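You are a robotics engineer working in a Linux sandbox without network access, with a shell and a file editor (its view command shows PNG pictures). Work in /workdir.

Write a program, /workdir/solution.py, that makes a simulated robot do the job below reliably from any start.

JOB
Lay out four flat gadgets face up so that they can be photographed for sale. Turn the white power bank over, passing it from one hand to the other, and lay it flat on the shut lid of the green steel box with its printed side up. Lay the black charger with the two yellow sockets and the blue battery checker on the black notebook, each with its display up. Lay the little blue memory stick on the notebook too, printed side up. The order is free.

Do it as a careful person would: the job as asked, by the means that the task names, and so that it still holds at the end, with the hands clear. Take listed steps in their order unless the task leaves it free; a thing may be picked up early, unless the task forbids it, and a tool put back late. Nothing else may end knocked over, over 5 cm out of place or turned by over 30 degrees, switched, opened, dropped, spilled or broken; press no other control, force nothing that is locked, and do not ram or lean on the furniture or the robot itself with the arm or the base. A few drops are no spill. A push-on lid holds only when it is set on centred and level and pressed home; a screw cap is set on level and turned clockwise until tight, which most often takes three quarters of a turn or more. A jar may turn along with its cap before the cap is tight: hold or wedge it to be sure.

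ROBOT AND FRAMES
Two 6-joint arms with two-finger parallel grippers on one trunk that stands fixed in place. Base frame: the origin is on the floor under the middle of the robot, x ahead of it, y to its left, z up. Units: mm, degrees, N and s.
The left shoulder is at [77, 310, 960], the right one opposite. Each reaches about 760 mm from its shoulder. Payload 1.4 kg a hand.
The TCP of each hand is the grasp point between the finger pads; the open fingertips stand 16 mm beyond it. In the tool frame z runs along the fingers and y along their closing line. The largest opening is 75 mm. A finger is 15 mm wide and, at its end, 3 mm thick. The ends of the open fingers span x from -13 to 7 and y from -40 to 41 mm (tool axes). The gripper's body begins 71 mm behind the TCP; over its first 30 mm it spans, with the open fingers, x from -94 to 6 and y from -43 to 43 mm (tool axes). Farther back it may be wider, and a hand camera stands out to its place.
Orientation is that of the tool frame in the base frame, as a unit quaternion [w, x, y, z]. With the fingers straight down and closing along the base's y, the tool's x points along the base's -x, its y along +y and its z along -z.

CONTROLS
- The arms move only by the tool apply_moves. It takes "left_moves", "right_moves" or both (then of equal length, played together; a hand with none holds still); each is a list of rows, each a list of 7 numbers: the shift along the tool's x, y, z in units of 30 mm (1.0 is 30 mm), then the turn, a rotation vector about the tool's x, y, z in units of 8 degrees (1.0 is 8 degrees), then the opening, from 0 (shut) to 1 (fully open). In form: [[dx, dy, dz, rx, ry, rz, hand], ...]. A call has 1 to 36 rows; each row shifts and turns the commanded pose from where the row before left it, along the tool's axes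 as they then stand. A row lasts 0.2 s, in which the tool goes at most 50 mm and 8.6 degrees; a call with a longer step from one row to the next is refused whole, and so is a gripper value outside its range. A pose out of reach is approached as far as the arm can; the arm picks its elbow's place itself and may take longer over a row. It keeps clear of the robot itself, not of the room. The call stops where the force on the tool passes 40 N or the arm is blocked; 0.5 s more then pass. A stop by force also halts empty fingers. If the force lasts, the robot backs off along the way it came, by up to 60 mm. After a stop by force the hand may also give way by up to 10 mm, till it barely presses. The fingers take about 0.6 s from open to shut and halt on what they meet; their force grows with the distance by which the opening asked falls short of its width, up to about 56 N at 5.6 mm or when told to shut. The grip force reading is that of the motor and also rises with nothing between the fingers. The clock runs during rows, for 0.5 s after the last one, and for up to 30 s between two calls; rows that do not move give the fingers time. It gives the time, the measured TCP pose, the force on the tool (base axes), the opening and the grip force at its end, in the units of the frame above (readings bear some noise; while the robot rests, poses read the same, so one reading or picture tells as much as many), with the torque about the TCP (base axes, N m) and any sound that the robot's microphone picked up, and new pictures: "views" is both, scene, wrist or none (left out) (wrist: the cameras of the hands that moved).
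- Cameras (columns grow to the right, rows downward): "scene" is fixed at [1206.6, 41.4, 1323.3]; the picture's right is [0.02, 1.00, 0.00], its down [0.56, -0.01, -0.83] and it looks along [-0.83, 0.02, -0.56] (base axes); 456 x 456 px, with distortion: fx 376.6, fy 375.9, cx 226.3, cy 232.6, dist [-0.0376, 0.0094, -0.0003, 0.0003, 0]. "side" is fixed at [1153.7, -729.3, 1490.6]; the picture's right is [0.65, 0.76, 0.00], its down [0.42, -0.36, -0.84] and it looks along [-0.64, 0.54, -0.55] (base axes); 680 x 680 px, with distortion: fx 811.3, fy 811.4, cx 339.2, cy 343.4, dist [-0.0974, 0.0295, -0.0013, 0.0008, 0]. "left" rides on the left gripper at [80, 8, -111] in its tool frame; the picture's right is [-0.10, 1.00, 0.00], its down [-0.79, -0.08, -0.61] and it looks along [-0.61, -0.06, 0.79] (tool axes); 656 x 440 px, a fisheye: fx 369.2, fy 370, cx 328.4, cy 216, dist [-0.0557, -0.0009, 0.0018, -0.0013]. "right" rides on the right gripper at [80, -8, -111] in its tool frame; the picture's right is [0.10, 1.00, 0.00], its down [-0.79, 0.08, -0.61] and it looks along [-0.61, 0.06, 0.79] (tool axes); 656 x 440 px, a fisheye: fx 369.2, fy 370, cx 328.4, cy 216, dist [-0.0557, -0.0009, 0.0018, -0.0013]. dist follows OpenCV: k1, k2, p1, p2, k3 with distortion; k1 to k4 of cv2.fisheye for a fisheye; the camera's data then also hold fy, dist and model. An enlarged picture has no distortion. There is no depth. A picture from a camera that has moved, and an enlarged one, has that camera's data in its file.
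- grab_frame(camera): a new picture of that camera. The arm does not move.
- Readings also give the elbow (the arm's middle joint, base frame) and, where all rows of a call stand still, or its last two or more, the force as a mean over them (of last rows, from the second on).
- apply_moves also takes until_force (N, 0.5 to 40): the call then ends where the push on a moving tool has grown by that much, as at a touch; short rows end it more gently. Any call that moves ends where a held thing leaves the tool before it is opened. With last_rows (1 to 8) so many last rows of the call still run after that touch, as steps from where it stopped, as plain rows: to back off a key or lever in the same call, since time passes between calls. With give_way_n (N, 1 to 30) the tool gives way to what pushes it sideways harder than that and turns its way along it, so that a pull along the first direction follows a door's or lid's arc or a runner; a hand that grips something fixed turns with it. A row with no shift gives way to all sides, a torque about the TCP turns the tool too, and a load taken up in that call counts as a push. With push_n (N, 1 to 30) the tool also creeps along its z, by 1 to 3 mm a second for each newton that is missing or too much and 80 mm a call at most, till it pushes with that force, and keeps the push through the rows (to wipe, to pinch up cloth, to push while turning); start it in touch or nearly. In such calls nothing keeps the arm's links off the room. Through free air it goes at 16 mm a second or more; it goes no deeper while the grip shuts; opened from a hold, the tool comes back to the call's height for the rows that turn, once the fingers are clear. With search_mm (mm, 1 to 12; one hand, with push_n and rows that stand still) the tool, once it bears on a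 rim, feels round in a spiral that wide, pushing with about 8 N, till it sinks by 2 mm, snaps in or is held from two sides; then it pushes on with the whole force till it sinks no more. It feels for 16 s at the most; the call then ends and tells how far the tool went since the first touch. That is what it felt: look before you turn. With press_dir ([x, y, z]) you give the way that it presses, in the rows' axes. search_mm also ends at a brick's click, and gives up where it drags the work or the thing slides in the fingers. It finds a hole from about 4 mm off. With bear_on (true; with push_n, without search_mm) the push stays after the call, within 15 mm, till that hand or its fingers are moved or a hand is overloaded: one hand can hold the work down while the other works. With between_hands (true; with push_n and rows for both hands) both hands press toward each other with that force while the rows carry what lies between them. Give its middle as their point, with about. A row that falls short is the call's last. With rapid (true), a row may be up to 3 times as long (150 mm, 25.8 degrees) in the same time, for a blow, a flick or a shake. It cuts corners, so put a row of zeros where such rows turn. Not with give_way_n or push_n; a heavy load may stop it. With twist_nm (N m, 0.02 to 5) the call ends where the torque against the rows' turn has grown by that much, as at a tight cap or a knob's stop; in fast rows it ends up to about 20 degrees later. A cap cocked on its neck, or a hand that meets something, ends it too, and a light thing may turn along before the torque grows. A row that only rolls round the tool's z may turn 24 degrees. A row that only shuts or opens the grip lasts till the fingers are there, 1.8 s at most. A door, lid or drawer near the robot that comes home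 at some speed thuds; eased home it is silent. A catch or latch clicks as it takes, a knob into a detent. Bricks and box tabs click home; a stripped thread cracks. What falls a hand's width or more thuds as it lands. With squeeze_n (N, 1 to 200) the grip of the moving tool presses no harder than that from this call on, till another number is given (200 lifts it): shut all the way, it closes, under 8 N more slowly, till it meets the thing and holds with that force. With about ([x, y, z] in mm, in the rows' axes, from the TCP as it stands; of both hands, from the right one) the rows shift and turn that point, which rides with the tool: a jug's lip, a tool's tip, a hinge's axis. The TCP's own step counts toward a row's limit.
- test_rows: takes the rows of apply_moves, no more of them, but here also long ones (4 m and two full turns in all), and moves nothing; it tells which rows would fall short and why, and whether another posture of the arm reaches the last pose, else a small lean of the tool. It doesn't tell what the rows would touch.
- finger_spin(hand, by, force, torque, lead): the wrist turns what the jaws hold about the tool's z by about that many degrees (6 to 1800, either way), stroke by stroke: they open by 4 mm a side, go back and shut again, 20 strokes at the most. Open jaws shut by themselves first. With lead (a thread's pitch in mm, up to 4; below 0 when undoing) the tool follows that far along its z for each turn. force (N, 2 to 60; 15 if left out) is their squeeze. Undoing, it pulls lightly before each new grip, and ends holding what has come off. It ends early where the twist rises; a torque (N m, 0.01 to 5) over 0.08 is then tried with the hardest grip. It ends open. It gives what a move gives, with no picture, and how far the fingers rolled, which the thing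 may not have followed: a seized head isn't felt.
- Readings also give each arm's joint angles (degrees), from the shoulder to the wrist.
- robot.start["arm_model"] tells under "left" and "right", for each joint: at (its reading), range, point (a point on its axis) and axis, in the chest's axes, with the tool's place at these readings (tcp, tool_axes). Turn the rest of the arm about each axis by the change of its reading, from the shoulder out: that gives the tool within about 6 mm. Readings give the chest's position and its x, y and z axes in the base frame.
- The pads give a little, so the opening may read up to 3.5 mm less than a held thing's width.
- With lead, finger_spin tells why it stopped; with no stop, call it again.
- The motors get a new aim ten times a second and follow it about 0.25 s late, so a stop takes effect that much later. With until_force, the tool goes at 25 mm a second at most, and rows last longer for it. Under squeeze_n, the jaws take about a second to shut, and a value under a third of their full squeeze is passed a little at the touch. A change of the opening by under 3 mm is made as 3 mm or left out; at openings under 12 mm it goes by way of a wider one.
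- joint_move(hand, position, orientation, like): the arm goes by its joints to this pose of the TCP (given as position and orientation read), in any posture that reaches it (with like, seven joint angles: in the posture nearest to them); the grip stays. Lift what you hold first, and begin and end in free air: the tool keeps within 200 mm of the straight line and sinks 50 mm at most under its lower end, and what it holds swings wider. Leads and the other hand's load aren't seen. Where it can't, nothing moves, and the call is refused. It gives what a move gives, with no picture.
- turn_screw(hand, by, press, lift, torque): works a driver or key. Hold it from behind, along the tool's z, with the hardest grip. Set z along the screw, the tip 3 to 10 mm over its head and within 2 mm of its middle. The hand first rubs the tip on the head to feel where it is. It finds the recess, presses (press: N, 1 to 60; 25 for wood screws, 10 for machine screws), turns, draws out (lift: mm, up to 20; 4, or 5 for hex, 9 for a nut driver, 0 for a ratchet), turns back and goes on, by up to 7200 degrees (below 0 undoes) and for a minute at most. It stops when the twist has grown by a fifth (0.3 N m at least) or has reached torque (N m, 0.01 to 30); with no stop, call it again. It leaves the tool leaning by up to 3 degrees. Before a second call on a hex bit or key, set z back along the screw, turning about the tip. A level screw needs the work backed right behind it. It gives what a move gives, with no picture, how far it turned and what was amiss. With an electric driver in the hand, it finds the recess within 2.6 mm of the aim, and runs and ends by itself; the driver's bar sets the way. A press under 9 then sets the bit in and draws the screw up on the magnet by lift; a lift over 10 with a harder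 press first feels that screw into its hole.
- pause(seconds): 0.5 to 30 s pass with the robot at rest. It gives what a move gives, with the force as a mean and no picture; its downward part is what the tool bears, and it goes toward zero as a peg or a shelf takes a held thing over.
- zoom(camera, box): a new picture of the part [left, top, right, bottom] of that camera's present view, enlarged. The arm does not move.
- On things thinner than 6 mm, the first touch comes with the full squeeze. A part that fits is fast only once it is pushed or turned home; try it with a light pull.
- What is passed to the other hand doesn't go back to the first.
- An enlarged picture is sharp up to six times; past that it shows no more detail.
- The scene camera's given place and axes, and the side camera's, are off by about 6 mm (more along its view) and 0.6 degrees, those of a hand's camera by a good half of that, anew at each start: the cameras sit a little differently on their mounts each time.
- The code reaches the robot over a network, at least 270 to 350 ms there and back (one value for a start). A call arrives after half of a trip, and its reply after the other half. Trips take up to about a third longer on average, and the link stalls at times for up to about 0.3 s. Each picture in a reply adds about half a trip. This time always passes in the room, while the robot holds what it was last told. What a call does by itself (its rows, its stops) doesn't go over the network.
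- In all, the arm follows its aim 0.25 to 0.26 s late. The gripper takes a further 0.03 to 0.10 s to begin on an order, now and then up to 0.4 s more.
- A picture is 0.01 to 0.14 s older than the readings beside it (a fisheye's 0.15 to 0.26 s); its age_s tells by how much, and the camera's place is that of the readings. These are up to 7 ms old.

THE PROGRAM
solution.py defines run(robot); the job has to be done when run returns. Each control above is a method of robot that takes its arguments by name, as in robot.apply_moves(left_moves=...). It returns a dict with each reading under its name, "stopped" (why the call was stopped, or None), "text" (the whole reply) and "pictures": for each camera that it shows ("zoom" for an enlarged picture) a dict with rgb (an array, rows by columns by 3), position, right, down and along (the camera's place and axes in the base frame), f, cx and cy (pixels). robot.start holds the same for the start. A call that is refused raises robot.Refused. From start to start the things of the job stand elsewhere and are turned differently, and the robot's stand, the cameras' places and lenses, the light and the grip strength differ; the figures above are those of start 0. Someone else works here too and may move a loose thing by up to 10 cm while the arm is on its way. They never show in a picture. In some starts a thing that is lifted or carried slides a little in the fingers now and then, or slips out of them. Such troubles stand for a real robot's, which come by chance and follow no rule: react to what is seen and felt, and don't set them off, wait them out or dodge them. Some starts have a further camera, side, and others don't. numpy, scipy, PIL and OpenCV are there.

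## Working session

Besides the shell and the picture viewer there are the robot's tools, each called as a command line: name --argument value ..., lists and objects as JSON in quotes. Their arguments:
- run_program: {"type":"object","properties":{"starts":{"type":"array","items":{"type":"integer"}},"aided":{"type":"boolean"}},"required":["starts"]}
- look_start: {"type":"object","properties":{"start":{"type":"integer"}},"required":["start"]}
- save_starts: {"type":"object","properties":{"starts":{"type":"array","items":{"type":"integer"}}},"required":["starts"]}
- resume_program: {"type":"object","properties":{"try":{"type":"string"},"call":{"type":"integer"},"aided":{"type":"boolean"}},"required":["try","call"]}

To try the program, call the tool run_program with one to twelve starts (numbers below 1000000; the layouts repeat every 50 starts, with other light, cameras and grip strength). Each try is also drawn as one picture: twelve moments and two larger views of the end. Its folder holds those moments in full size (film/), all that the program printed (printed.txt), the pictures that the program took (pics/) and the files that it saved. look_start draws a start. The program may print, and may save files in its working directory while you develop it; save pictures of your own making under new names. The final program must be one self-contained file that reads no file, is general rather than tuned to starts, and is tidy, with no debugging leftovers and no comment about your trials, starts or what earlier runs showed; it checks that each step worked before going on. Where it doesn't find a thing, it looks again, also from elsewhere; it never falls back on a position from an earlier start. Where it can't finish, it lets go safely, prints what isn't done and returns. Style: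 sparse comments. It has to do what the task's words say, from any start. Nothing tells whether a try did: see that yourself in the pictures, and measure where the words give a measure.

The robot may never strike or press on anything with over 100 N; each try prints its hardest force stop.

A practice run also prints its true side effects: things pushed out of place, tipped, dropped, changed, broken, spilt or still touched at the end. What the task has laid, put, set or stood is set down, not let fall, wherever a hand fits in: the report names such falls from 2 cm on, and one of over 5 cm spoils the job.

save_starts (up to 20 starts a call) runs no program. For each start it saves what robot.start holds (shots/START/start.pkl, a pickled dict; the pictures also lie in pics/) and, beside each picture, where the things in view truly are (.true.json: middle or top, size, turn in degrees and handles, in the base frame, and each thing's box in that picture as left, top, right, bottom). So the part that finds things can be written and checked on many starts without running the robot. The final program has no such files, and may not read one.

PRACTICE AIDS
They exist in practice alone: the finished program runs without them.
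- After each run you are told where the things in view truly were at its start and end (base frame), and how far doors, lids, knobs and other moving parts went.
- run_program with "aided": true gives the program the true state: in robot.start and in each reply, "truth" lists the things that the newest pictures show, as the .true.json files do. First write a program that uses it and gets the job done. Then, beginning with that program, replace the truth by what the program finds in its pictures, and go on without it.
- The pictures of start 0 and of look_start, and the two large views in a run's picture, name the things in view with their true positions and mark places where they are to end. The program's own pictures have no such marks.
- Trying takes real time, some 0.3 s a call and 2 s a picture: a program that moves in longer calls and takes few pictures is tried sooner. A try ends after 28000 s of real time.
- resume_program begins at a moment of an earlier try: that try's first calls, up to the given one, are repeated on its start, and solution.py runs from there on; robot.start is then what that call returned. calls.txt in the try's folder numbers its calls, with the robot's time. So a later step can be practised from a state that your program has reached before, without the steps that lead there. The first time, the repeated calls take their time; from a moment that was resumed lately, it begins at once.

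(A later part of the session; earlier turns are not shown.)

```bash
cd /workdir; cat dev/z_log.py; cat dev/lg.sh; cat dev/lib.py; cat dev/f2.py; cat dev/s1.py; ls runs | tail -20
```

```text
# ======== DEV LOGGING (not part of the final file)
import time as _time, traceback as _tb, pickle as _pk
np.set_printoptions(precision=1, suppress=True, linewidth=200)
_LOG = open("log.txt", "w"); _DEPTH = [0]; _STATE = {"n": 0, "t": 0}
def _fmt(a):
    if isinstance(a, Kind): return a.name
    if isinstance(a, Arm): return a.hand
    if isinstance(a, Carry): return f"Carry({a.kind.name},{a.arm.hand},cost {a.cost:.1f},to {_fmt(a.target)},grasp {_fmt(a.grasp)},{_fmt(a.support)})"
    if isinstance(a, np.ndarray) and a.shape == (4, 4):
        if a[2, 2] < -0.5 and abs(a[2,1])<0.3:
            return f"<{a[0,3]:.1f} {a[1,3]:.1f} {a[2,3]:.1f} az{np.degrees(np.arctan2(-a[0,1],a[1,1])):.1f} t{np.degrees(np.arcsin(a[2,0])):.1f} r{np.degrees(np.arcsin(a[2,1])):.1f}>"
        if a[2, 2] > 0.999: return f"[{a[0,3]:.1f} {a[1,3]:.1f} {a[2,3]:.1f} y{yaw_of(a):.1f}]"
        return f"({a[:3,3]} {turn_vector(a[:3,:3])})"
    if isinstance(a, np.ndarray): return str(a) if a.size < 14 else f"arr{a.shape}"
    if isinstance(a, (float, np.floating)): return f"{a:.2f}"
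    if isinstance(a, (tuple, list)): return "(" + ", ".join(_fmt(x) for x in a[:6]) + ")"
    if isinstance(a, (int, str, bool, type(None), np.bool_)): return str(a)
    return "."
def _log(*a):
    _LOG.write(f"{_STATE['n']:4d} {_STATE['t']:6.1f} " + "  " * _DEPTH[0] + " ".join(x if isinstance(x, str) else _fmt(x) for x in a) + "\n"); _LOG.flush()
def _wrap(owner, name, after=None, enter=True):
    get = (lambda: owner[name]) if isinstance(owner, dict) else (lambda: getattr(owner, name))
    try: f = get()
    except (KeyError, AttributeError): return
    def g(*a, **k):
        args = ", ".join(s for s in map(_fmt, a) if s != ".")
        if enter: _log(f"{name}({args})")
        _DEPTH[0] += 1
        try: r = f(*a, **k)
        except Exception as e:
            _log(f"!! {name}: {type(e).__name__} {e}"); raise
        finally: _DEPTH[0] -= 1
        extra = after(r, *a) if after else None
        if not enter: _log(f"{name}({args}) -> {_fmt(r)} {extra or ''}")
        elif r is not None or extra: _log(f"  <- {_fmt(r)} {extra or ''}")
        return r
    if isinstance(owner, dict): owner[name] = g
    else: setattr(owner, name, g)
class _Robot:
    def __init__(s, r): s.r, s.start, s.Refused = r, r.start, r.Refused
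    def __getattr__(s, name):
        def call(**k):
            out = getattr(s.r, name)(**k); _STATE["n"] += 1; _STATE["t"] = out.get("time", _STATE["t"])
            if out.get("truth"): _STATE["truth"] = out["truth"]
            if out.get("stopped"): _log("STOPPED", str(out["stopped"]))
            if out.get("sound"): _log("SOUND", str(out["sound"]))
            return out
        return call
def _arm(r, s, *a): return f"at {_fmt(s.pose)} w{s.width:.1f} F{np.array(s.link.reply[s.hand+'_force'])}"
def _world(r, s, *a):
    return " ".join(f"{k.name.split()[-1]}{_fmt(T)}" for k, T in s.world.poses.items()) + f" edge {s.world.edge}"
for _n in "park approach pick lay slide pass_over gadget_step bank_step recover sight_load set_aside search".split(): _wrap(Job, _n)
_wrap(Job, "survey", _world); _wrap(Job, "run", None, False)
_wrap(Job, "sight", lambda r, s, arm, kind, *a: f"{_fmt(s.world.poses[kind])} hand {_fmt(arm.pose)} res {arm.residue}")
for _n in "line set_width".split(): _wrap(Arm, _n, _arm, False)
_wrap(Arm, "descend", _arm); _wrap(Arm, "travel", _arm); _wrap(Arm, "touch_down", _arm); _wrap(Arm, "trim", lambda r, s, T, *a: f"{s.error(T)}", False)
_look = Arm.look
def _l(s):
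    r = _look(s); _log("look", s, "NO LEVEL" if not r[3] else f"dlevel {twist(s.true_pose(r[1]) @ s.mount, r[2])[2:]}")
    if r[3]: _LOOKS.append(dict(n=_STATE["n"], hand=s.hand, q=r[1], camera=r[2], load=s.load and (s.load.kind.name, s.load.grasp), drag=s.drag.copy()))
    return r
_LOOKS, _HELD, _ARMS, _LOADS = [], [], {}, []
_snapshot = Arm.snapshot
def _sn(s):
    r = _snapshot(s); _STATE["shot"] = r; _ARMS[s.hand] = s; return r
Arm.snapshot = _sn
_held = Job.sight_held
def _h(s, arm, kind, T, doubt):
    r = _held(s, arm, kind, T, doubt); _log("held", twist(np.eye(4), inv(T) @ r[0]), r[1])
    _HELD.append(dict(picture=_STATE["shot"][0], camera=_STATE["shot"][2], T=T, doubt=doubt, out=r[0])); return r
Job.sight_held = _h
_ps = print_strength
def print_strength(v, k, T):
    r = _ps(v, k, T); _log("print", k, f"{r:.3f}"); return r
Arm.look = _l
for _n in "plan_gadget plan_slide plan_pass".split(): _wrap(globals(), _n, None, False)
_settle = settle
def settle(*a):
    r = _settle(*a)
    if _tb.extract_stack(limit=2)[0].name != "candidates" and (_tb.extract_stack(limit=2)[0].name != "confirm" or r[1] < 0.8): _log("settle", a[2], a[3], "->", r)
    return r
_snap = snap
def snap(*a):
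    r = _snap(*a)
    return r
_REC = []
_send = Arm.send
def _s(s, rows):
    _send(s, rows)
    st = [f.name for f in _tb.extract_stack() if f.name not in ("g", "_s", "<module>")]
    _REC.append(dict(n=_STATE["n"], hand=s.hand, cmd=joints_of(s.hand, s.command), q=s.joints, drag=s.drag.copy(), load=s.load and (s.load.kind.name, s.load.grasp), weight=s.weight, w=s.width, stack=st[-6:], rows=len(rows)))
Arm.send = _s
_run = run
def run(robot):
    t = _time.process_time()
    try: _run(_Robot(robot))
    except Exception:
        _log(_tb.format_exc()); print(_tb.format_exc()[-600:])
    _pk.dump(_REC, open("rec.pkl", "wb")); _pk.dump(_HELD, open("held.pkl", "wb"))
    _pk.dump(dict(looks=_LOOKS, arms={h: (a.mount, a.errors, a.looks) for h, a in _ARMS.items()}), open("looks.pkl", "wb"))
    _log(f"cpu {_time.process_time() - t:.0f}")
    print(f"calls {_STATE['n']} t {_STATE['t']:.0f}")
#!/bin/bash
# brief log
grep -vE "line\(|trim\(|park\(|<- None at|travel\(|look .*dlevel|approach\(|let_go|touch_down|descend|  <- |sight\(|survey\(|carry\(|pick\(|sight_load\(|set_width|sight_held|print |_step\(" /workdir/runs/$1/log.txt | grep -vE "!! (approach|pick|carry|gadget_step|bank_step|lay|slide)" | sed -E 's/^ *([0-9]+) +[0-9.]+ +/\1 /' | cut -c1-${2:-170}
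import glob,json,pickle,time,sys,os
src=''.join(open(f).read() for f in sorted(glob.glob('/workdir/src/[a-y]_*.py')))
open('/tmp/sol.py','w').write(src); sys.path.insert(0,'/tmp')
from sol import *
import sol
from geo import truth,start,load,save
np.set_printoptions(precision=2,suppress=True,linewidth=220)
SS=[0,3,5,10,11,12,13,15,17,20,26,27]
NAMES={CHARGER:'black dual charger',CHECKER:'blue battery checker',STICK:'usb stick',BANK:'power bank',NOTEBOOK:'notebook',BOX:'green steel battery box'}
def truepose(th,k):
    t=th[NAMES[k]]; return flat(*t['centre'],t['yaw']+(90 if k in(BANK,NOTEBOOK) else 0))@frame(p={STICK:(-6,0,0),NOTEBOOK:(0,-3.5,0),BOX:(0,7,0)}.get(k,(0,0,0)))
def survey(s):
    f=f'/tmp/sv{s}.pkl'
    if not os.path.exists(f):
        t=[load(f[:-4]) for f in sorted(glob.glob(f'/workdir/runs/005_start{s}/pics/*_zoom.png'))]; p=stitch(t); pickle.dump((p,level_camera(p,camera_of(t[0]))),open(f,'wb'))
    return pickle.load(open(f,'rb'))
def draw(im,view,k,T,col=(255,0,0)):
    rim,_=outline(k,T,view.eye,4)
    for u in view.pixels(rim): cv2.circle(im,(int(round(u[0])),int(round(u[1]))),0,col,-1)
    u=view.pixels(place(T,np.array([[0,0,k.size[2]/2],[k.size[0]/2,0,k.size[2]/2]]))).round().astype(int); cv2.line(im,tuple(u[0].tolist()),tuple(u[1].tolist()),col,1)
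def g3(a): return np.repeat((np.clip(a,0,1)*255).astype(np.uint8)[...,None],3,2)
def regsurvey(s):
    p,cam=survey(s); v=View(p,cam,WORK_LOW-[60,0],WORK_HIGH,1); G=truepose(truth(s),BANK); T=max(candidates(v,v.seen,BANK),key=lambda c:c[1])[0]
    cam=shifted(cam,np.r_[(G-T)[:2,3],0]); return p,cam
def sheet(ims,n):
    ims=ims+[ims[0]*0]*(-len(ims)%n); return np.vstack([np.hstack(ims[i:i+n]) for i in range(0,len(ims),n)])
from lib import *
W={k.name:k.weight for k in KINDS}
def data(pat='/workdir/runs/01[2-9]*/looks.pkl'):
    out=[]
    for f in sorted(glob.glob(pat)):
        d=pickle.load(open(f,'rb'))
        for h in SIDE:
            L=[]
            for q,T,w in d['arms'][h][2]:
                m=[l for l in d['looks'] if l['hand']==h and np.allclose(l['q'],q)]
                if m: L.append(dict(m[0],T=T,reg=w[0]>0 and not m[0]['load']))
            if len(L)<5: continue
            q=np.array([l['q'] for l in L])
            z=np.array([(tool_of(h,l['q']+np.eye(7,6))@frame(p=(-30,0,-100)))[:,2,3] for l in L]); g=-np.degrees(z[:,:6]-z[:,6:])/1000
            out.append(dict(name=f.split('/')[-2]+h[0],h=h,q=q,T=np.array([l['T'] for l in L]),reg=np.array([l['reg'] for l in L]),g=g,drag=np.array([l['drag'] for l in L]),ld=np.array([bool(l['load']) for l in L]),n=[l['n'] for l in L]))
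    return out
D=data()
def model(d,p):
    dq=p[:6]+d['g']*np.r_[0,p[12:16],0]+d['drag']*p[16]
    return shifted(tool_of(d['h'],d['q']+dq)@frame(turn(p[6:9]),p[17:20]),p[9:12])
def fit(d,mean,sd,upto=None,full=False):
    w=np.c_[d['reg']/1.5,d['reg']/1.5,np.ones(len(d['q'])),np.full((len(d['q']),3),5)]
    if upto is not None: w[upto:]=0
    def res(p): return np.r_[(twist(model(d,p),d['T'])*w).ravel(),(p-mean)/sd]
    r=least_squares(res,mean.copy(),loss='soft_l1',f_scale=2,x_scale=sd)
    return (r.x,np.diag(np.linalg.inv(r.jac.T@r.jac))) if full else r.x
def evaluate(mean,sd):
    E=[]
    for d in D:
        last=None
        for i in range(len(d['q'])):
            if d['reg'][i]:
                if last is not None and min(distance(d['T'][j],d['T'][i]) for j in range(i) if d['reg'][j])>90:
                    E.append(twist(model(d,fit(d,mean,sd,i))[i],d['T'][i]))
                last=i
    E=np.array(E); return len(E),np.sqrt((E**2).mean(0)),np.percentile(np.hypot(E[:,0],E[:,1]),[50,90,100])
if __name__=='__main__':
    mean=np.zeros(20); sd=np.r_[[1.5]*6,[.4]*3,10,10,2,[1e-3]*8]
    print('old',evaluate(mean,sd))
    sd=np.r_[[1.5]*6,[.5]*3,8,8,2,[2]*4,0.1,[2]*3]
    for it in range(6):
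        R=[fit(d,mean,sd,full=True) for d in D]; P=np.array([r[0] for r in R]); V=np.array([r[1] for r in R])
        mean=P.mean(0); mean[[0,4,5,6,8,9,10,18]]=0; sd=np.sqrt(((P-mean)**2).mean(0)+V.mean(0))
    print('mean',mean,'\nsd',sd); print('new',evaluate(mean,sd))
    for d,p in zip(D,P): print(d['name'],d['reg'].sum(),p[:6],p[9:12])
from lib import *
import re
def sights(run):
    d=pickle.load(open(run+'/looks.pkl','rb')); lines=open(run+'/log.txt').read().split('\n')
    pics=[(f[:-4],load(f[:-4])) for f in sorted(glob.glob(run+'/pics/*_left.png')+glob.glob(run+'/pics/*_right.png'))]
    for i,l in enumerate(lines):
        m=re.match(r' *(\d+) +\S+ +settle (charger|checker|power bank|memory stick) \[(\S+) (\S+) (\S+) y(\S+)\] -> \(\[(\S+) (\S+) (\S+) y(\S+)\], (\S+)\)',l)
        if m and 'look' in lines[i-1] and 'sight(' in lines[i-2]:
            L=[x for x in d['looks'] if x['n']==int(m[1])]
            if not L: continue
            L=L[0]; k=[k for k in KINDS if k.name==m[2]][0]
            f,p=min([x for x in pics if L['hand'] in x[0][-6:]],key=lambda x:np.abs(joints_of(L['hand'],camera_of(x[1])@inv(camera_mount(L['hand'])))-L['q']).max())
            yield dict(n=L['n'],kind=k,pic=mask_hand(p,d['arms'][L['hand']][0],GRIPS[k][0]),camera=L['camera'],exp=flat(*map(float,m.groups()[2:6])),got=flat(*map(float,m.groups()[6:10])),fit=float(m[11]),close='True' in lines[i-2],tilt=np.degrees(np.arcsin((L['camera']@inv(camera_mount(L['hand'])))[2,0]*-1)))
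if __name__=='__main__':
  for run in sorted(glob.glob('/workdir/runs/012*')):
    for s in sights(run):
        k=s['kind']
        if k not in (CHARGER,CHECKER) or s['tilt']<15: continue
        v=View(s['pic'],s['camera'],s['exp'][:2,3]-170,s['exp'][:2,3]+170,0.5)
        T,f=best_of(around(s['exp'],24,1.5,0,1),lambda P:end_match(v,k,P)); T,f=best_of(around(T,1.5,.5,0,1),lambda P:end_match(v,k,P))
        far=around(s['exp'],80,2,0,1); far=far[distance(far,T)>25]
        print(run[-2:],s['n'],k.name,'t%.0f'%s['tilt'],'C' if s['close'] else ' ','face %.2f end %.2f false %.2f'%(s['fit'],f,end_match(v,k,far).max()),(inv(s['got'])@T)[:2,3])
008_start0
009_start0
010_start11
010_start12
010_start15
010_start26
010_start3
010_start5
011_start51
011_start58
011_start63
011_start67
011_start73
011_start76
012_start26
012_start51
012_start58
012_start65
012_start73
012_start76
```

```bash
cd /workdir; cat runs/012_start76/log.txt | head -250
```

```text
   0    0.0   survey()
   0    0.0     park()
   0    0.0       travel(right, <225.0 -300.0 975.0 az-0.0 t-8.0 r0.0>, 75.00)
   1    2.3         <- None at <228.6 -299.3 975.4 az-0.0 t-7.8 r-0.2> w75.2 F[3.1 1.7 2.9]
   2    2.3       look right dlevel [-4.9  2.6 -3.  -1.7]
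   2    2.3       travel(left, <225.0 300.0 975.0 az-0.0 t-8.0 r0.0>, 75.00)
   3    5.4         <- None at <225.2 300.8 974.1 az-0.0 t-8.1 r-0.2> w75.2 F[1.8 2.2 0.2]
   4    5.4       look left dlevel [-0.5 -0.9  0.1 -1.6]
  11    5.4     print power bank 0.002
  12    5.4     print memory stick 0.273
  12    5.4     <- None box[466.6 297.1 756.5 y-0.0] notebook[680.8 -31.3 726.5 y-5.3] bank[477.0 139.9 728.0 y-2.8] checker[421.6 60.8 729.0 y-7.0] charger[477.5 -117.8 736.5 y-18.6] stick[532.8 -257.6 724.5 y-43.8] edge 319.0
  12    5.4   gadget_step((charger, checker, memory stick))
  12    5.4     plan_gadget((left, right), (charger, checker, memory stick)) -> Carry(checker,left,cost 16.3,to [630.9 15.6 742.0 y-5.3],grasp <-7.7 0.0 9.0 az-0.0 t-40.0 r0.0>,notebook) 
  12    5.4     pick(left, checker, <-7.7 0.0 9.0 az-0.0 t-40.0 r0.0>)
  12    5.4       approach(left, checker, <-7.7 0.0 9.0 az-0.0 t-40.0 r0.0>, 66, (3, 2.29, 3, 1.20, 1.20, 1.20))
  12    5.4         travel(left, <400.0 63.5 804.5 az-7.0 t-40.0 r0.0>, 66)
  13   23.2           <- None at <399.4 64.5 804.6 az-6.9 t-39.8 r0.1> w66.0 F[0.  0.8 2. ]
  13   23.2         sight(left, checker, False)
  14   23.2           look left dlevel [-0.6  1.8  0.1  0.1]
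  14   23.2           settle checker [421.6 60.8 729.0 y-7.0] -> ([416.8 52.3 729.0 y-7.0], 1.14)
  14   23.2           <- 0.00 [421.6 60.8 729.0 y-7.0] hand <404.2 74.2 803.0 az-6.8 t-39.4 r1.8> res [-0.  -0.1  0.   0.1  0.  -0.1]
  15   26.0         line(left, <414.0 61.8 761.0 az-7.0 t-40.0 r0.0>, 12) -> None at <412.8 62.9 761.2 az-6.7 t-39.8 r0.2> w66.0 F[-2.3  2.2  0.9]
  15   26.0         trim(left, <414.0 61.8 761.0 az-7.0 t-40.0 r0.0>, [3.  2.3 3.  1.2 1.2 1.2], 4) -> None [-0.9 -1.   1.   0.3 -0.2  0. ]
  15   26.0         sight(left, checker, True)
  16   26.0           look left dlevel [-0.5  0.  -0.1 -0.1]
  16   26.0           settle checker [421.6 60.8 729.0 y-7.0] -> ([421.4 60.8 729.0 y-7.0], 1.12)
  16   26.0           <- 0.00 [421.6 60.8 729.0 y-7.0] hand <413.0 62.7 760.8 az-6.8 t-39.8 r0.3> res [ 0.1 -0.2 -0.2  0.1 -0.  -0.1]
  16   26.0         <- <414.0 61.8 738.0 az-7.0 t-40.0 r0.0> 
  16   26.0       descend(left, <414.0 61.8 738.0 az-7.0 t-40.0 r0.0>)
  17   28.9         line(left, <414.0 61.8 738.0 az-7.0 t-40.0 r0.0>, 5) -> None at <413.2 60.8 739.2 az-7.1 t-40.2 r-0.1> w66.0 F[-0.6  0.5  1.8]
  18   30.3         line(left, <414.0 61.8 736.7 az-7.0 t-40.0 r0.0>, 4, <414.0 61.8 738.0 az-7.0 t-40.0 r0.0>) -> None at <413.3 60.9 737.9 az-7.1 t-40.1 r-0.1> w66.0 F[-1.1  0.4  1.9]
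  18   30.3         <- True at <413.3 60.9 737.9 az-7.1 t-40.1 r-0.1> w66.0 F[-1.1  0.4  1.9]
  19   31.9       set_width(left, 0) -> None at <413.5 60.9 737.6 az-7.0 t-40.2 r-0.2> w51.6 F[-0.1  1.1  0.6]
  20   33.9       line(left, <413.5 60.9 759.6 az-7.0 t-40.2 r-0.2>, 6) -> None at <413.2 59.3 759.7 az-7.4 t-40.3 r-0.6> w51.6 F[ 2.  -2.4 -3. ]
  20   33.9     lay(left, [630.9 15.6 742.0 y-5.3], notebook)
  20   33.9       travel(left, <622.9 16.3 778.6 az-5.3 t-40.0 r0.0>)
  21   37.4         <- None at <623.1 15.2 780.9 az-5.6 t-40.2 r0.0> w51.6 F[-10.8   6.9   0.1]
  21   37.4       sight_load(left, notebook)
  22   37.4         look left dlevel [-0.4 -0.   0.4 -0.3]
  23   37.4         settle checker [630.3 13.7 770.2 y-5.8] -> ([626.9 9.5 770.2 y-5.4], 1.15)
  23   37.4         settle notebook [680.8 -31.3 726.5 y-5.3] -> ([680.8 -31.4 726.5 y-5.4], 0.95)
  23   37.4         <- [0.0 0.0 0.0 y0.0] 
  24   39.9         line(left, <622.9 16.3 778.6 az-5.3 t-40.0 r0.0>) -> None at <624.1 19.6 776.5 az-5.2 t-39.9 r0.1> w51.6 F[-3.3  1.  -0.1]
  24   39.9       trim(left, <622.9 16.3 778.6 az-5.3 t-40.0 r0.0>, (6, 4, 6, 2, 2, 2), 1) -> None [-0.7 -3.4 -2.3  0.2 -0.1  0.1]
  25   41.8       line(left, <622.9 16.3 760.6 az-5.3 t-40.0 r0.0>, 8) -> None at <624.3 21.0 760.6 az-5.0 t-40.1 r-0.1> w51.6 F[-11.2   5.    3.4]
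  26   43.5         line(left, <622.9 16.3 760.6 az-5.3 t-40.0 r0.0>) -> None at <623.1 17.8 760.3 az-5.2 t-40.3 r0.1> w51.6 F[ 1.1 -1.2 -0.8]
  26   43.5       trim(left, <622.9 16.3 760.6 az-5.3 t-40.0 r0.0>, (3, 2, 3, 1.20, 1.20, 1.20), 3) -> None [-0.1 -1.5 -0.3  0.2  0.3  0. ]
  26   43.5       touch_down(left, <622.9 16.3 750.6 az-5.3 t-40.0 r0.0>, 5)
  27   45.5         line(left, <622.9 16.3 745.6 az-5.3 t-40.0 r0.0>, 4, None) -> None at <624.5 16.8 750.7 az-5.3 t-40.5 r-0.1> w51.6 F[-1.9  1.8  2.6]
  27   45.5         <- <622.9 16.3 745.6 az-5.3 t-40.0 r0.0> at <624.5 16.8 750.7 az-5.3 t-40.5 r-0.1> w51.6 F[-1.9  1.8  2.6]
  28   47.5       set_width(left, 60.00) -> None at <624.7 17.1 750.9 az-5.1 t-40.5 r-0.0> w59.6 F[-1.8  1.5  0.2]
  29   49.9       line(left, <622.9 16.3 790.6 az-5.3 t-40.0 r0.0>, 9, <622.9 16.3 745.6 az-5.3 t-40.0 r0.0>) -> None at <623.2 17.6 785.8 az-5.2 t-39.7 r0.3> w59.6 F[ 1.  -0.4 -1.8]
  29   49.9   survey()
  29   49.9     park()
  29   49.9       travel(left, <225.0 300.0 975.0 az-0.0 t-8.0 r0.0>, 75.00)
  30   54.1         <- None at <223.5 300.3 976.2 az-0.1 t-8.0 r-0.2> w74.4 F[ 2.  -0.6  1.3]
  31   54.1       look left dlevel [ 0.4 -0.  -0.2  0.1]
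  32   54.1       look right dlevel [ 0.4 -0.  -0.  -0. ]
  38   54.1     settle memory stick [532.8 -257.6 724.5 y-43.8] -> ([532.8 -257.6 724.5 y-43.9], 0.62)
  39   54.1     print power bank 0.001
  40   54.1     print memory stick 0.273
  40   54.1     <- None box[466.6 297.1 756.5 y-0.0] notebook[680.7 -31.3 726.5 y-5.3] bank[477.0 139.9 728.0 y-2.8] checker[635.3 19.4 742.0 y-4.7] charger[477.5 -117.8 736.5 y-18.6] stick[532.8 -257.6 724.5 y-43.7] edge 319.0
  40   54.1   gadget_step((charger, memory stick))
  40   54.1     plan_gadget((left, right), (charger, memory stick)) -> Carry(charger,right,cost 10.8,to [677.9 -61.1 749.5 y-5.3],grasp <-19.4 0.0 5.3 az-0.0 t-45.0 r0.0>,notebook) 
  40   54.1     pick(right, charger, <-19.4 0.0 5.3 az-0.0 t-45.0 r0.0>)
  40   54.1       approach(right, charger, <-19.4 0.0 5.3 az-0.0 t-45.0 r0.0>, 75, (3, 2.43, 3, 1.20, 1.20, 1.20))
  40   54.1         travel(right, <444.4 -106.7 810.1 az-18.6 t-45.0 r0.0>, 75)
  41   63.9           <- None at <442.2 -108.3 810.6 az-18.5 t-44.7 r-0.0> w75.2 F[-1.2 -3.   1.4]
  41   63.9         sight(right, charger, False)
  42   63.9           look right dlevel [-3.5 -0.7  0.5 -0.1]
  42   63.9           settle charger [477.5 -117.8 736.5 y-18.6] -> ([491.9 -110.3 736.5 y-18.6], 1.03)
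  42   63.9           <- 0.00 [477.5 -117.8 736.5 y-18.6] hand <427.6 -116.2 806.5 az-18.5 t-44.5 r-0.8> res [-0.3 -0.1 -0.2 -0.   0.1  0.1]
  43   67.1         line(right, <459.1 -111.7 776.0 az-18.6 t-45.0 r0.0>, 12) -> None at <457.6 -114.0 775.0 az-18.7 t-44.8 r-0.3> w75.2 F[-3.  -1.6  1.8]
  44   68.5           line(right, <459.1 -111.7 776.0 az-18.6 t-45.0 r0.0>) -> None at <460.3 -110.0 776.8 az-18.5 t-45.1 r0.1> w75.2 F[-3.  -2.2  1.9]
  44   68.5         trim(right, <459.1 -111.7 776.0 az-18.6 t-45.0 r0.0>, [3.  2.4 3.  1.2 1.2 1.2], 4) -> None [ 1.  -1.9  0.2  0.2  0.1  0. ]
  44   68.5         sight(right, charger, True)
  45   68.5           look right dlevel [0.2 0.  0.  0.1]
  45   68.5           settle charger [477.5 -117.8 736.5 y-18.6] -> ([478.6 -118.5 736.5 y-18.6], 1.02)
  45   68.5           <- 0.00 [477.5 -117.8 736.5 y-18.6] hand <459.2 -109.2 776.9 az-18.4 t-45.1 r0.1> res [-0.6  0.3 -0.1 -0.   0.1  0.1]
  45   68.5         <- <459.1 -111.7 741.8 az-18.6 t-45.0 r0.0> 
  45   68.5       descend(right, <459.1 -111.7 741.8 az-18.6 t-45.0 r0.0>)
  46   72.3         line(right, <459.1 -111.7 741.8 az-18.6 t-45.0 r0.0>, 5) -> None at <458.2 -110.6 741.3 az-18.6 t-45.1 r0.2> w75.2 F[-0.7 -0.7  1.8]
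  46   72.3         <- True at <458.2 -110.6 741.3 az-18.6 t-45.1 r0.2> w75.2 F[-0.7 -0.7  1.8]
  47   73.9       set_width(right, 0) -> None at <458.2 -110.9 741.1 az-18.6 t-45.1 r0.2> w63.2 F[-1.5  0.5  2.3]
  48   75.9       line(right, <458.2 -110.9 763.1 az-18.6 t-45.1 r0.2>, 6) -> None at <455.3 -111.0 758.1 az-18.6 t-44.0 r-0.2> w63.2 F[ 0.4  1.  -5.2]
  48   75.9     lay(right, [677.9 -61.1 749.5 y-5.3], notebook)
  48   75.9       travel(right, <657.5 -59.2 782.1 az-5.3 t-45.0 r0.0>)
  49   79.4         <- None at <652.4 -61.3 782.5 az-5.2 t-44.4 r-0.1> w63.2 F[ 0.2  1.6 -1.5]
  49   79.4       sight_load(right, notebook)
  50   79.4         look right dlevel [ 9.3  0.8 -1.3  0.4]
  51   79.4         settle charger [675.0 -60.8 794.3 y-5.0] -> ([696.8 -58.2 794.8 y-8.0], 1.00)
  51   79.4         settle notebook [680.7 -31.3 726.5 y-5.3] -> ([681.1 -31.4 726.5 y-5.3], 0.88)
  51   79.4         <- [0.0 0.0 0.0 y0.0] 
  52   82.3         line(right, <657.5 -59.2 782.1 az-5.3 t-45.0 r0.0>) -> None at <652.1 -61.7 774.5 az-5.9 t-44.6 r-0.6> w63.2 F[ 1.9  0.7 -2.8]
  52   82.3       trim(right, <657.5 -59.2 782.1 az-5.3 t-45.0 r0.0>, (6, 4, 6, 2, 2, 2), 1) -> None [-9.   2.9 -1.8 -0.9 -0.4  0. ]
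  53   83.9       line(right, <657.5 -59.2 764.1 az-5.3 t-45.0 r0.0>, 8) -> None at <657.6 -57.9 769.6 az-5.8 t-45.6 r0.1> w63.2 F[-7.7 -4.8  1.1]
  54   85.5         line(right, <657.5 -59.2 764.1 az-5.3 t-45.0 r0.0>) -> None at <661.4 -59.0 768.7 az-5.6 t-46.0 r0.2> w63.2 F[-8.1 -3.4  0.5]
  55   87.1         line(right, <657.5 -59.2 764.1 az-5.3 t-45.0 r0.0>) -> None at <661.4 -58.9 768.4 az-5.8 t-46.2 r0.4> w63.2 F[0.4 0.2 1.7]
  56   88.8         line(right, <657.5 -59.2 764.1 az-5.3 t-45.0 r0.0>) -> None at <662.7 -58.0 769.2 az-5.7 t-46.1 r0.6> w63.2 F[8.7 6.  0. ]
  56   88.8       trim(right, <657.5 -59.2 764.1 az-5.3 t-45.0 r0.0>, (3, 2, 3, 1.20, 1.20, 1.20), 3) -> None [ 7.2 -1.7 -0.   0.2  1.1 -0.6]
  56   88.8       touch_down(right, <657.5 -59.2 754.1 az-5.3 t-45.0 r0.0>, 5)
  57   91.8         line(right, <657.5 -59.2 749.1 az-5.3 t-45.0 r0.0>, 4, None) -> None at <665.8 -55.9 766.7 az-5.5 t-46.6 r0.9> w63.2 F[-6.7 -3.6  6.9]
  57   91.8         <- <657.5 -59.2 749.1 az-5.3 t-45.0 r0.0> at <665.8 -55.9 766.7 az-5.5 t-46.6 r0.9> w63.2 F[-6.7 -3.6  6.9]
  58   93.4       line(right, <657.5 -59.2 782.1 az-5.3 t-45.0 r0.0>) -> None at <651.5 -60.9 771.6 az-5.3 t-44.1 r-0.3> w63.2 F[-3.5 -2.  -2.3]
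  58   93.4       !! lay: Setback the charger doesn't come down flat
  58   93.4     !! gadget_step: Setback the charger doesn't come down flat
  58   93.4   recover()
  58   93.4     set_aside(right)
  58   93.4       lay(right, [495.0 -60.0 736.5 y60.0], None, True)
  58   93.4         travel(right, <484.7 -77.8 769.1 az60.0 t-45.0 r0.0>)
  59   97.5           <- None at <481.1 -79.1 766.0 az59.8 t-44.0 r0.3> w63.2 F[ 1.   0.2 -0.1]
  59   97.5         sight_load(right, None)
  60   97.5           look right dlevel [-3.5 -1.3  0.6 -0.2]
  61   97.5           settle charger [491.7 -62.0 753.5 y59.6] -> ([486.0 -60.7 753.6 y59.0], 0.82)
  61   97.5           <- [0.0 0.0 0.0 y0.0] 
  62  100.3           line(right, <484.7 -77.8 769.1 az60.0 t-45.0 r0.0>) -> None at <482.9 -80.6 765.6 az59.9 t-44.7 r0.5> w63.2 F[ 0.4  0.1 -3.7]
  62  100.3         trim(right, <484.7 -77.8 769.1 az60.0 t-45.0 r0.0>, (6, 4, 6, 2, 2, 2), 1) -> None [-4.9 -0.2 -0.1  0.3 -0.3 -0.4]
  63  101.9         line(right, <484.7 -77.8 751.1 az60.0 t-45.0 r0.0>, 8) -> None at <486.8 -79.2 753.7 az60.0 t-45.6 r-0.3> w63.2 F[-1.1 -0.5 -0.7]
  64  103.3           line(right, <484.7 -77.8 751.1 az60.0 t-45.0 r0.0>) -> None at <484.8 -77.2 751.0 az60.1 t-45.4 r0.1> w63.2 F[-3.3 -2.1  0.6]
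  64  103.3         trim(right, <484.7 -77.8 751.1 az60.0 t-45.0 r0.0>, (3, 2, 3, 1.20, 1.20, 1.20), 3) -> None [ 0.3 -0.2 -0.4  0.2  0.4 -0. ]
  64  103.3         touch_down(right, <484.7 -77.8 741.1 az60.0 t-45.0 r0.0>, 5)
  65  105.3           line(right, <484.7 -77.8 736.1 az60.0 t-45.0 r0.0>, 4, None) -> None at <487.3 -78.2 741.2 az59.9 t-45.7 r-0.1> w63.2 F[-4.8 -1.9  4.4]
  65  105.3           <- <484.7 -77.8 736.1 az60.0 t-45.0 r0.0> at <487.3 -78.2 741.2 az59.9 t-45.7 r-0.1> w63.2 F[-4.8 -1.9  4.4]
  66  107.7         set_width(right, 72.00) -> None at <487.2 -77.8 741.5 az60.1 t-45.7 r-0.2> w72.0 F[0.1 0.  0.4]
  67  110.2         line(right, <484.7 -77.8 781.1 az60.0 t-45.0 r0.0>, 9, <484.7 -77.8 736.1 az60.0 t-45.0 r0.0>) -> None at <486.8 -77.4 778.8 az60.2 t-45.7 r0.1> w72.0 F[ 0.1  0.3 -3.7]
  68  111.5     set_width(right, 75.00) -> None at <487.0 -76.5 779.9 az60.2 t-45.6 r0.2> w75.2 F[ 0.6  0.5 -2.8]
  69  113.6     line(right, <476.4 -95.1 815.9 az60.2 t-45.6 r0.2>) -> None at <479.6 -94.9 816.0 az60.2 t-46.2 r0.2> w75.2 F[ 4.7  2.4 -2.8]
  69  113.6     travel(right, <225.0 -300.0 975.0 az-0.0 t-8.0 r0.0>, 75.00)
  70  117.0       <- None at <224.2 -299.8 973.9 az-0.1 t-7.8 r0.1> w75.2 F[ 1.1 -1.1 -0.1]
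  70  117.0   survey()
  70  117.0     park()
  71  117.0       look left dlevel [-0.2 -0.  -0.   0.1]
  77  117.0     settle memory stick [532.8 -257.6 724.5 y-43.7] -> ([532.8 -257.6 724.5 y-43.9], 0.62)
  78  117.0     print power bank 0.001
  79  117.0     print memory stick 0.275
  79  117.0     <- None box[466.6 297.0 756.5 y-0.0] notebook[680.6 -31.2 726.5 y-5.3] bank[477.0 139.9 728.0 y-2.8] checker[635.3 19.4 742.0 y-4.3] charger[497.8 -59.6 736.5 y60.4] stick[532.8 -257.6 724.5 y-43.7] edge 319.0
  79  117.0   gadget_step((charger, memory stick))
  79  117.0     plan_gadget((left, right), (charger, memory stick)) -> Carry(charger,right,cost 17.7,to [671.9 -60.6 749.5 y-5.3],grasp <-37.4 0.0 5.3 az-0.0 t-45.0 r0.0>,notebook) 
  79  117.0     pick(right, charger, <-37.4 0.0 5.3 az-0.0 t-45.0 r0.0>)
  79  117.0       approach(right, charger, <-37.4 0.0 5.3 az-0.0 t-45.0 r0.0>, 75, (3, 2.43, 3, 1.20, 1.20, 1.20))
  79  117.0         travel(right, <471.7 -105.7 810.1 az60.4 t-45.0 r0.0>, 75)
  80  126.2           <- None at <470.5 -107.1 809.8 az60.3 t-44.8 r0.4> w75.2 F[-5.8 -1.4  0.8]
  80  126.2         sight(right, charger, False)
  81  126.2           look right dlevel [ 0.4  0.  -0.  -0.2]
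  81  126.2           settle charger [497.8 -59.6 736.5 y60.4] -> ([496.1 -79.3 736.5 y60.8], 0.35)
  81  126.2           !! sight: Setback the charger isn't where it was
  81  126.2         !! approach: Setback the charger isn't where it was
  81  126.2       !! pick: Setback the charger isn't where it was
  81  126.2     !! gadget_step: Setback the charger isn't where it was
  81  126.2   recover()
  82  129.0     set_width(right, 75.00) -> None at <470.6 -107.0 810.0 az60.3 t-44.8 r0.4> w75.2 F[-2.9 -1.3  2.7]
  83  131.0     line(right, <460.3 -125.4 846.3 az60.3 t-44.8 r0.4>) -> None at <461.4 -125.5 843.7 az60.1 t-44.7 r0.4> w75.2 F[ 4.6  0.9 -1.7]
  83  131.0     travel(right, <225.0 -300.0 975.0 az-0.0 t-8.0 r0.0>, 75.00)
  84  134.4       <- None at <225.7 -300.4 973.8 az0.1 t-7.9 r0.2> w75.2 F[ 0.5 -1.2 -3.2]
  84  134.4   survey()
  84  134.4     park()
  90  134.4     settle memory stick [532.8 -257.6 724.5 y-43.7] -> ([532.8 -257.6 724.5 y-43.8], 0.62)
  91  134.4     print power bank 0.001
  92  134.4     print memory stick 0.274
  92  134.4     <- None box[466.6 297.1 756.5 y-0.0] notebook[680.6 -31.2 726.5 y-5.3] bank[477.0 139.9 728.0 y-2.8] checker[635.3 19.4 742.0 y-4.3] charger[497.8 -59.6 736.5 y60.4] stick[532.8 -257.6 724.5 y-43.8] edge 319.0
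  92  134.4   gadget_step((charger, memory stick))
  92  134.4     plan_gadget((left, right), (charger, memory stick)) -> Carry(charger,right,cost 21.7,to [671.9 -60.6 749.5 y-5.3],grasp <-37.4 0.0 5.3 az-0.0 t-45.0 r0.0>,notebook) 
  92  134.4     pick(right, charger, <-37.4 0.0 5.3 az-0.0 t-45.0 r0.0>)
  92  134.4       approach(right, charger, <-37.4 0.0 5.3 az-0.0 t-45.0 r0.0>, 75, (3, 2.43, 3, 1.20, 1.20, 1.20))
  92  134.4         travel(right, <471.7 -105.7 810.1 az60.4 t-45.0 r0.0>, 75)
  93  142.5           <- None at <471.1 -106.6 809.9 az60.1 t-44.6 r0.3> w75.2 F[-5.6 -1.7  0.7]
  93  142.5         sight(right, charger, False)
  94  142.5           look right dlevel [ 0.4  0.  -0.  -0.2]
  94  142.5           settle charger [497.8 -59.6 736.5 y60.4] -> ([496.4 -80.3 736.5 y55.0], 0.36)
  94  142.5           !! sight: Setback the charger isn't where it was
  94  142.5         !! approach: Setback the charger isn't where it was
  94  142.5       !! pick: Setback the charger isn't where it was
  94  142.5     !! gadget_step: Setback the charger isn't where it was
  94  142.5   recover()
  95  144.8     set_width(right, 75.00) -> None at <471.2 -106.5 810.0 az60.1 t-44.7 r0.3> w75.2 F[-3.8 -1.3  1.4]
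  96  146.8     line(right, <460.8 -124.8 846.3 az60.1 t-44.7 r0.3>) -> None at <460.7 -124.2 844.6 az59.8 t-44.6 r0.4> w75.2 F[ 2.9  0.8 -3.2]
  96  146.8     travel(right, <225.0 -300.0 975.0 az-0.0 t-8.0 r0.0>, 75.00)
  97  150.2       <- None at <225.3 -297.8 974.6 az-0.1 t-8.1 r0.4> w75.2 F[ 1.4  0.4 -1.1]
  97  150.2   survey()
  97  150.2     park()
 103  150.2     settle memory stick [532.8 -257.6 724.5 y-43.8] -> ([532.8 -257.6 724.5 y-43.9], 0.62)
 104  150.2     print power bank 0.000
 105  150.2     print memory stick 0.275
 105  150.2     <- None box[466.6 297.1 756.5 y-0.0] notebook[680.6 -31.2 726.5 y-5.3] bank[477.0 139.9 728.0 y-2.8] checker[635.3 19.4 742.0 y-4.3] charger[497.8 -59.6 736.5 y60.4] stick[532.8 -257.6 724.5 y-43.7] edge 319.0
 105  150.2   gadget_step((charger, memory stick))
 105  150.2     plan_gadget((left, right), (charger, memory stick)) -> Carry(charger,right,cost 22.2,to [495.0 -60.0 736.5 y0.0],grasp <-3.3 0.0 7.1 az-0.0 t-10.0 r0.0>,None) 
 105  150.2     pick(right, charger, <-3.3 0.0 7.1 az-0.0 t-10.0 r0.0>)
 105  150.2       approach(right, charger, <-3.3 0.0 7.1 az-0.0 t-10.0 r0.0>, 75, (3, 2.43, 3, 1.20, 1.20, 1.20))
 105  150.2         travel(right, <494.3 -65.8 804.1 az60.4 t-10.0 r0.0>, 75)
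 106  159.0           <- None at <497.1 -63.5 807.5 az60.1 t-10.3 r-0.3> w75.2 F[-4.  -2.7  1.2]
 106  159.0         sight(right, charger, False)
 107  159.0           look right dlevel [-2.3 -0.2 -0.3 -0.3]
 107  159.0           settle charger [497.8 -59.6 736.5 y60.4] -> ([497.6 -58.9 736.5 y59.4], 1.17)
 107  159.0           <- 0.00 [497.8 -59.6 736.5 y59.4] hand <498.2 -64.6 805.1 az59.8 t-10.3 r-0.6> res [-1.1 -0.7 -1.5 -0.3 -0.1 -0.4]
 108  161.7         line(right, <496.1 -62.5 776.0 az59.4 t-10.0 r0.0>, 12) -> None at <497.0 -62.8 777.9 az59.3 t-10.1 r-0.2> w75.2 F[-2.  -1.1  1.7]
 108  161.7         trim(right, <496.1 -62.5 776.0 az59.4 t-10.0 r0.0>, [3.  2.4 3.  1.2 1.2 1.2], 4) -> None [ 0.5  1.   1.8 -0.2  0.1 -0.1]
 108  161.7         sight(right, charger, True)
 109  161.7           look right dlevel [-0.  -0.  -0.   0.1]
 109  161.7           settle charger [497.8 -59.6 736.5 y59.4] -> ([497.4 -59.4 736.5 y59.0], 1.16)
 109  161.7           <- 0.00 [497.8 -59.6 736.5 y59.0] hand <497.4 -63.1 777.9 az59.3 t-10.1 r-0.3> res [-0.5 -0.8 -0.8 -0.2 -0.1 -0.2]
 109  161.7         <- <496.1 -62.5 743.6 az59.0 t-10.0 r0.0> 
 109  161.7       descend(right, <496.1 -62.5 743.6 az59.0 t-10.0 r0.0>)
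 110  165.1         line(right, <496.1 -62.5 743.6 az59.0 t-10.0 r0.0>, 5) -> None at <493.8 -64.8 740.7 az59.0 t-9.3 r0.2> w75.2 F[-4.4 -2.8  1.2]
 110  165.1         <- True at <493.8 -64.8 740.7 az59.0 t-9.3 r0.2> w75.2 F[-4.4 -2.8  1.2]
 111  166.7       set_width(right, 0) -> None at <494.9 -63.8 740.5 az59.0 t-9.7 r0.4> w63.2 F[-1.5 -1.   1.2]
 112  168.7       line(right, <494.9 -63.8 762.5 az59.0 t-9.7 r0.4>, 6) -> None at <492.5 -65.7 756.6 az59.1 t-8.9 r0.7> w63.2 F[-5.8 -4.4 -3.3]
 112  168.7     lay(right, [495.0 -60.0 736.5 y0.0], None)
 112  168.7       travel(right, <489.9 -60.0 768.5 az-0.0 t-10.0 r0.0>)
 113  171.9         <- None at <487.6 -62.6 761.7 az0.1 t-9.5 r-0.2> w63.2 F[ 0.7  0.4 -3.4]
 113  171.9       sight_load(right, None)
 114  171.9         look right dlevel [ 0.4 -0.2  0.5  0.3]
 115  171.9         settle charger [491.9 -61.7 756.8 y0.4] -> ([489.3 -58.5 756.8 y0.0], 0.83)
 115  171.9         <- [0.0 0.0 0.0 y0.0] 
 116  174.7         line(right, <489.9 -60.0 768.5 az-0.0 t-10.0 r0.0>) -> None at <491.4 -62.4 766.5 az-0.4 t-10.0 r-0.1> w63.2 F[-6.6 -3.5 -3.6]
 116  174.7       trim(right, <489.9 -60.0 768.5 az-0.0 t-10.0 r0.0>, (6, 4, 6, 2, 2, 2), 1) -> None [ 1.1  2.4 -2.2 -0.2 -0.  -0.4]
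 117  176.3       line(right, <489.9 -60.0 750.5 az-0.0 t-10.0 r0.0>, 8) -> None at <491.8 -62.7 753.8 az-0.4 t-10.5 r0.0> w63.2 F[ 0.8  1.6 -1.6]
 118  177.7         line(right, <489.9 -60.0 750.5 az-0.0 t-10.0 r0.0>) -> None at <490.1 -60.3 751.0 az-0.1 t-9.9 r0.2> w63.2 F[-2.6 -1.3 -1.1]
 118  177.7       trim(right, <489.9 -60.0 750.5 az-0.0 t-10.0 r0.0>, (3, 2, 3, 1.20, 1.20, 1.20), 3) -> None [ 0.3  0.3  0.4  0.2 -0.1 -0.1]
 118  177.7       touch_down(right, <489.9 -60.0 740.5 az-0.0 t-10.0 r0.0>, 5)
 119  179.9         line(right, <489.9 -60.0 735.5 az-0.0 t-10.0 r0.0>, 4, None) -> None at <489.4 -60.1 740.2 az-0.1 t-9.9 r0.1> w63.2 F[3.1 1.1 1. ]
 119  179.9         <- <489.9 -60.0 735.5 az-0.0 t-10.0 r0.0> at <489.4 -60.1 740.2 az-0.1 t-9.9 r0.1> w63.2 F[3.1 1.1 1. ]
 120  181.5       set_width(right, 72.00) -> None at <490.8 -60.2 738.1 az-0.1 t-10.4 r0.2> w72.0 F[1.6 0.7 1.2]
 121  183.9       line(right, <489.9 -60.0 780.5 az-0.0 t-10.0 r0.0>, 9, <489.9 -60.0 735.5 az-0.0 t-10.0 r0.0>) -> None at <490.7 -60.6 778.4 az-0.1 t-10.0 r0.1> w72.0 F[ 3.2  1.5 -1.6]
 121  183.9   survey()
 121  183.9     park()
 121  183.9       travel(right, <225.0 -300.0 975.0 az-0.0 t-8.0 r0.0>, 75.00)
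 122  187.5         <- None at <224.8 -301.4 974.5 az-0.1 t-8.1 r0.1> w75.2 F[1.1 0.9 1. ]
 128  187.5     settle memory stick [532.8 -257.6 724.5 y-43.7] -> ([532.8 -257.6 724.5 y-43.9], 0.62)
 129  187.5     print power bank 0.001
 130  187.5     print memory stick 0.273
 130  187.5     <- None box[466.6 297.1 756.5 y-0.0] notebook[680.6 -31.2 726.5 y-5.3] bank[477.0 139.9 728.0 y-2.8] checker[635.3 19.4 742.0 y-4.3] charger[498.5 -62.0 736.5 y0.0] stick[532.8 -257.6 724.5 y-43.7] edge 319.0
 130  187.5   gadget_step((charger, memory stick))
 130  187.5     plan_gadget((left, right), (charger, memory stick)) -> Carry(charger,right,cost 17.9,to [671.8 -60.5 749.5 y-5.3],grasp <-37.4 0.0 5.3 az-0.0 t-45.0 r0.0>,notebook) 
 130  187.5     pick(right, charger, <-37.4 0.0 5.3 az-0.0 t-45.0 r0.0>)
 130  187.5       approach(right, charger, <-37.4 0.0 5.3 az-0.0 t-45.0 r0.0>, 75, (3, 2.43, 3, 1.20, 1.20, 1.20))
 130  187.5         travel(right, <445.5 -62.0 810.1 az-0.0 t-45.0 r0.0>, 75)
 131  195.7           <- None at <445.3 -63.6 808.0 az-0.1 t-44.8 r0.3> w75.2 F[1.1 1.2 1. ]
 131  195.7         sight(right, charger, False)
 132  195.7           look right dlevel [ 0.3 -0.1 -0.1  0.1]
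 132  195.7           settle charger [498.5 -62.0 736.5 y0.0] -> ([495.0 -59.0 736.5 y-0.4], 1.08)
 132  195.7           <- 0.00 [498.5 -62.0 736.5 y-0.4] hand <448.8 -66.5 808.5 az0.0 t-44.9 r0.2> res [ 0.8 -1.  -0.2 -0.3  0.1  0.1]
 133  198.2         line(right, <461.1 -61.7 776.0 az-0.4 t-45.0 r0.0>, 12) -> None at <459.7 -63.2 776.1 az-0.6 t-44.8 r-0.0> w75.2 F[-2.3 -2.1  1.8]
 133  198.2         trim(right, <461.1 -61.7 776.0 az-0.4 t-45.0 r0.0>, [3.  2.4 3.  1.2 1.2 1.2], 4) -> None [-0.9  1.4  1.1 -0.2 -0.2 -0.1]
 133  198.2         sight(right, charger, True)
 134  198.2           look right dlevel [-0.1 -0.   0.   0.3]
 134  198.2           settle charger [498.5 -62.0 736.5 y-0.4] -> ([500.5 -63.5 736.5 y-0.0], 1.04)
 134  198.2           <- 0.00 [498.5 -62.0 736.5 y0.0] hand <457.6 -60.9 775.9 az-0.3 t-44.8 r-0.1> res [-1.2  1.2 -0.3 -0.2  0.1  0.4]
 134  198.2         <- <461.1 -62.0 741.8 az0.0 t-45.0 r0.0> 
 134  198.2       descend(right, <461.1 -62.0 741.8 az0.0 t-45.0 r0.0>)
 135  201.5         line(right, <461.1 -62.0 741.8 az0.0 t-45.0 r0.0>, 5) -> None at <462.1 -61.6 743.6 az-0.2 t-45.3 r0.2> w75.2 F[-1.5 -0.6  2.4]
```

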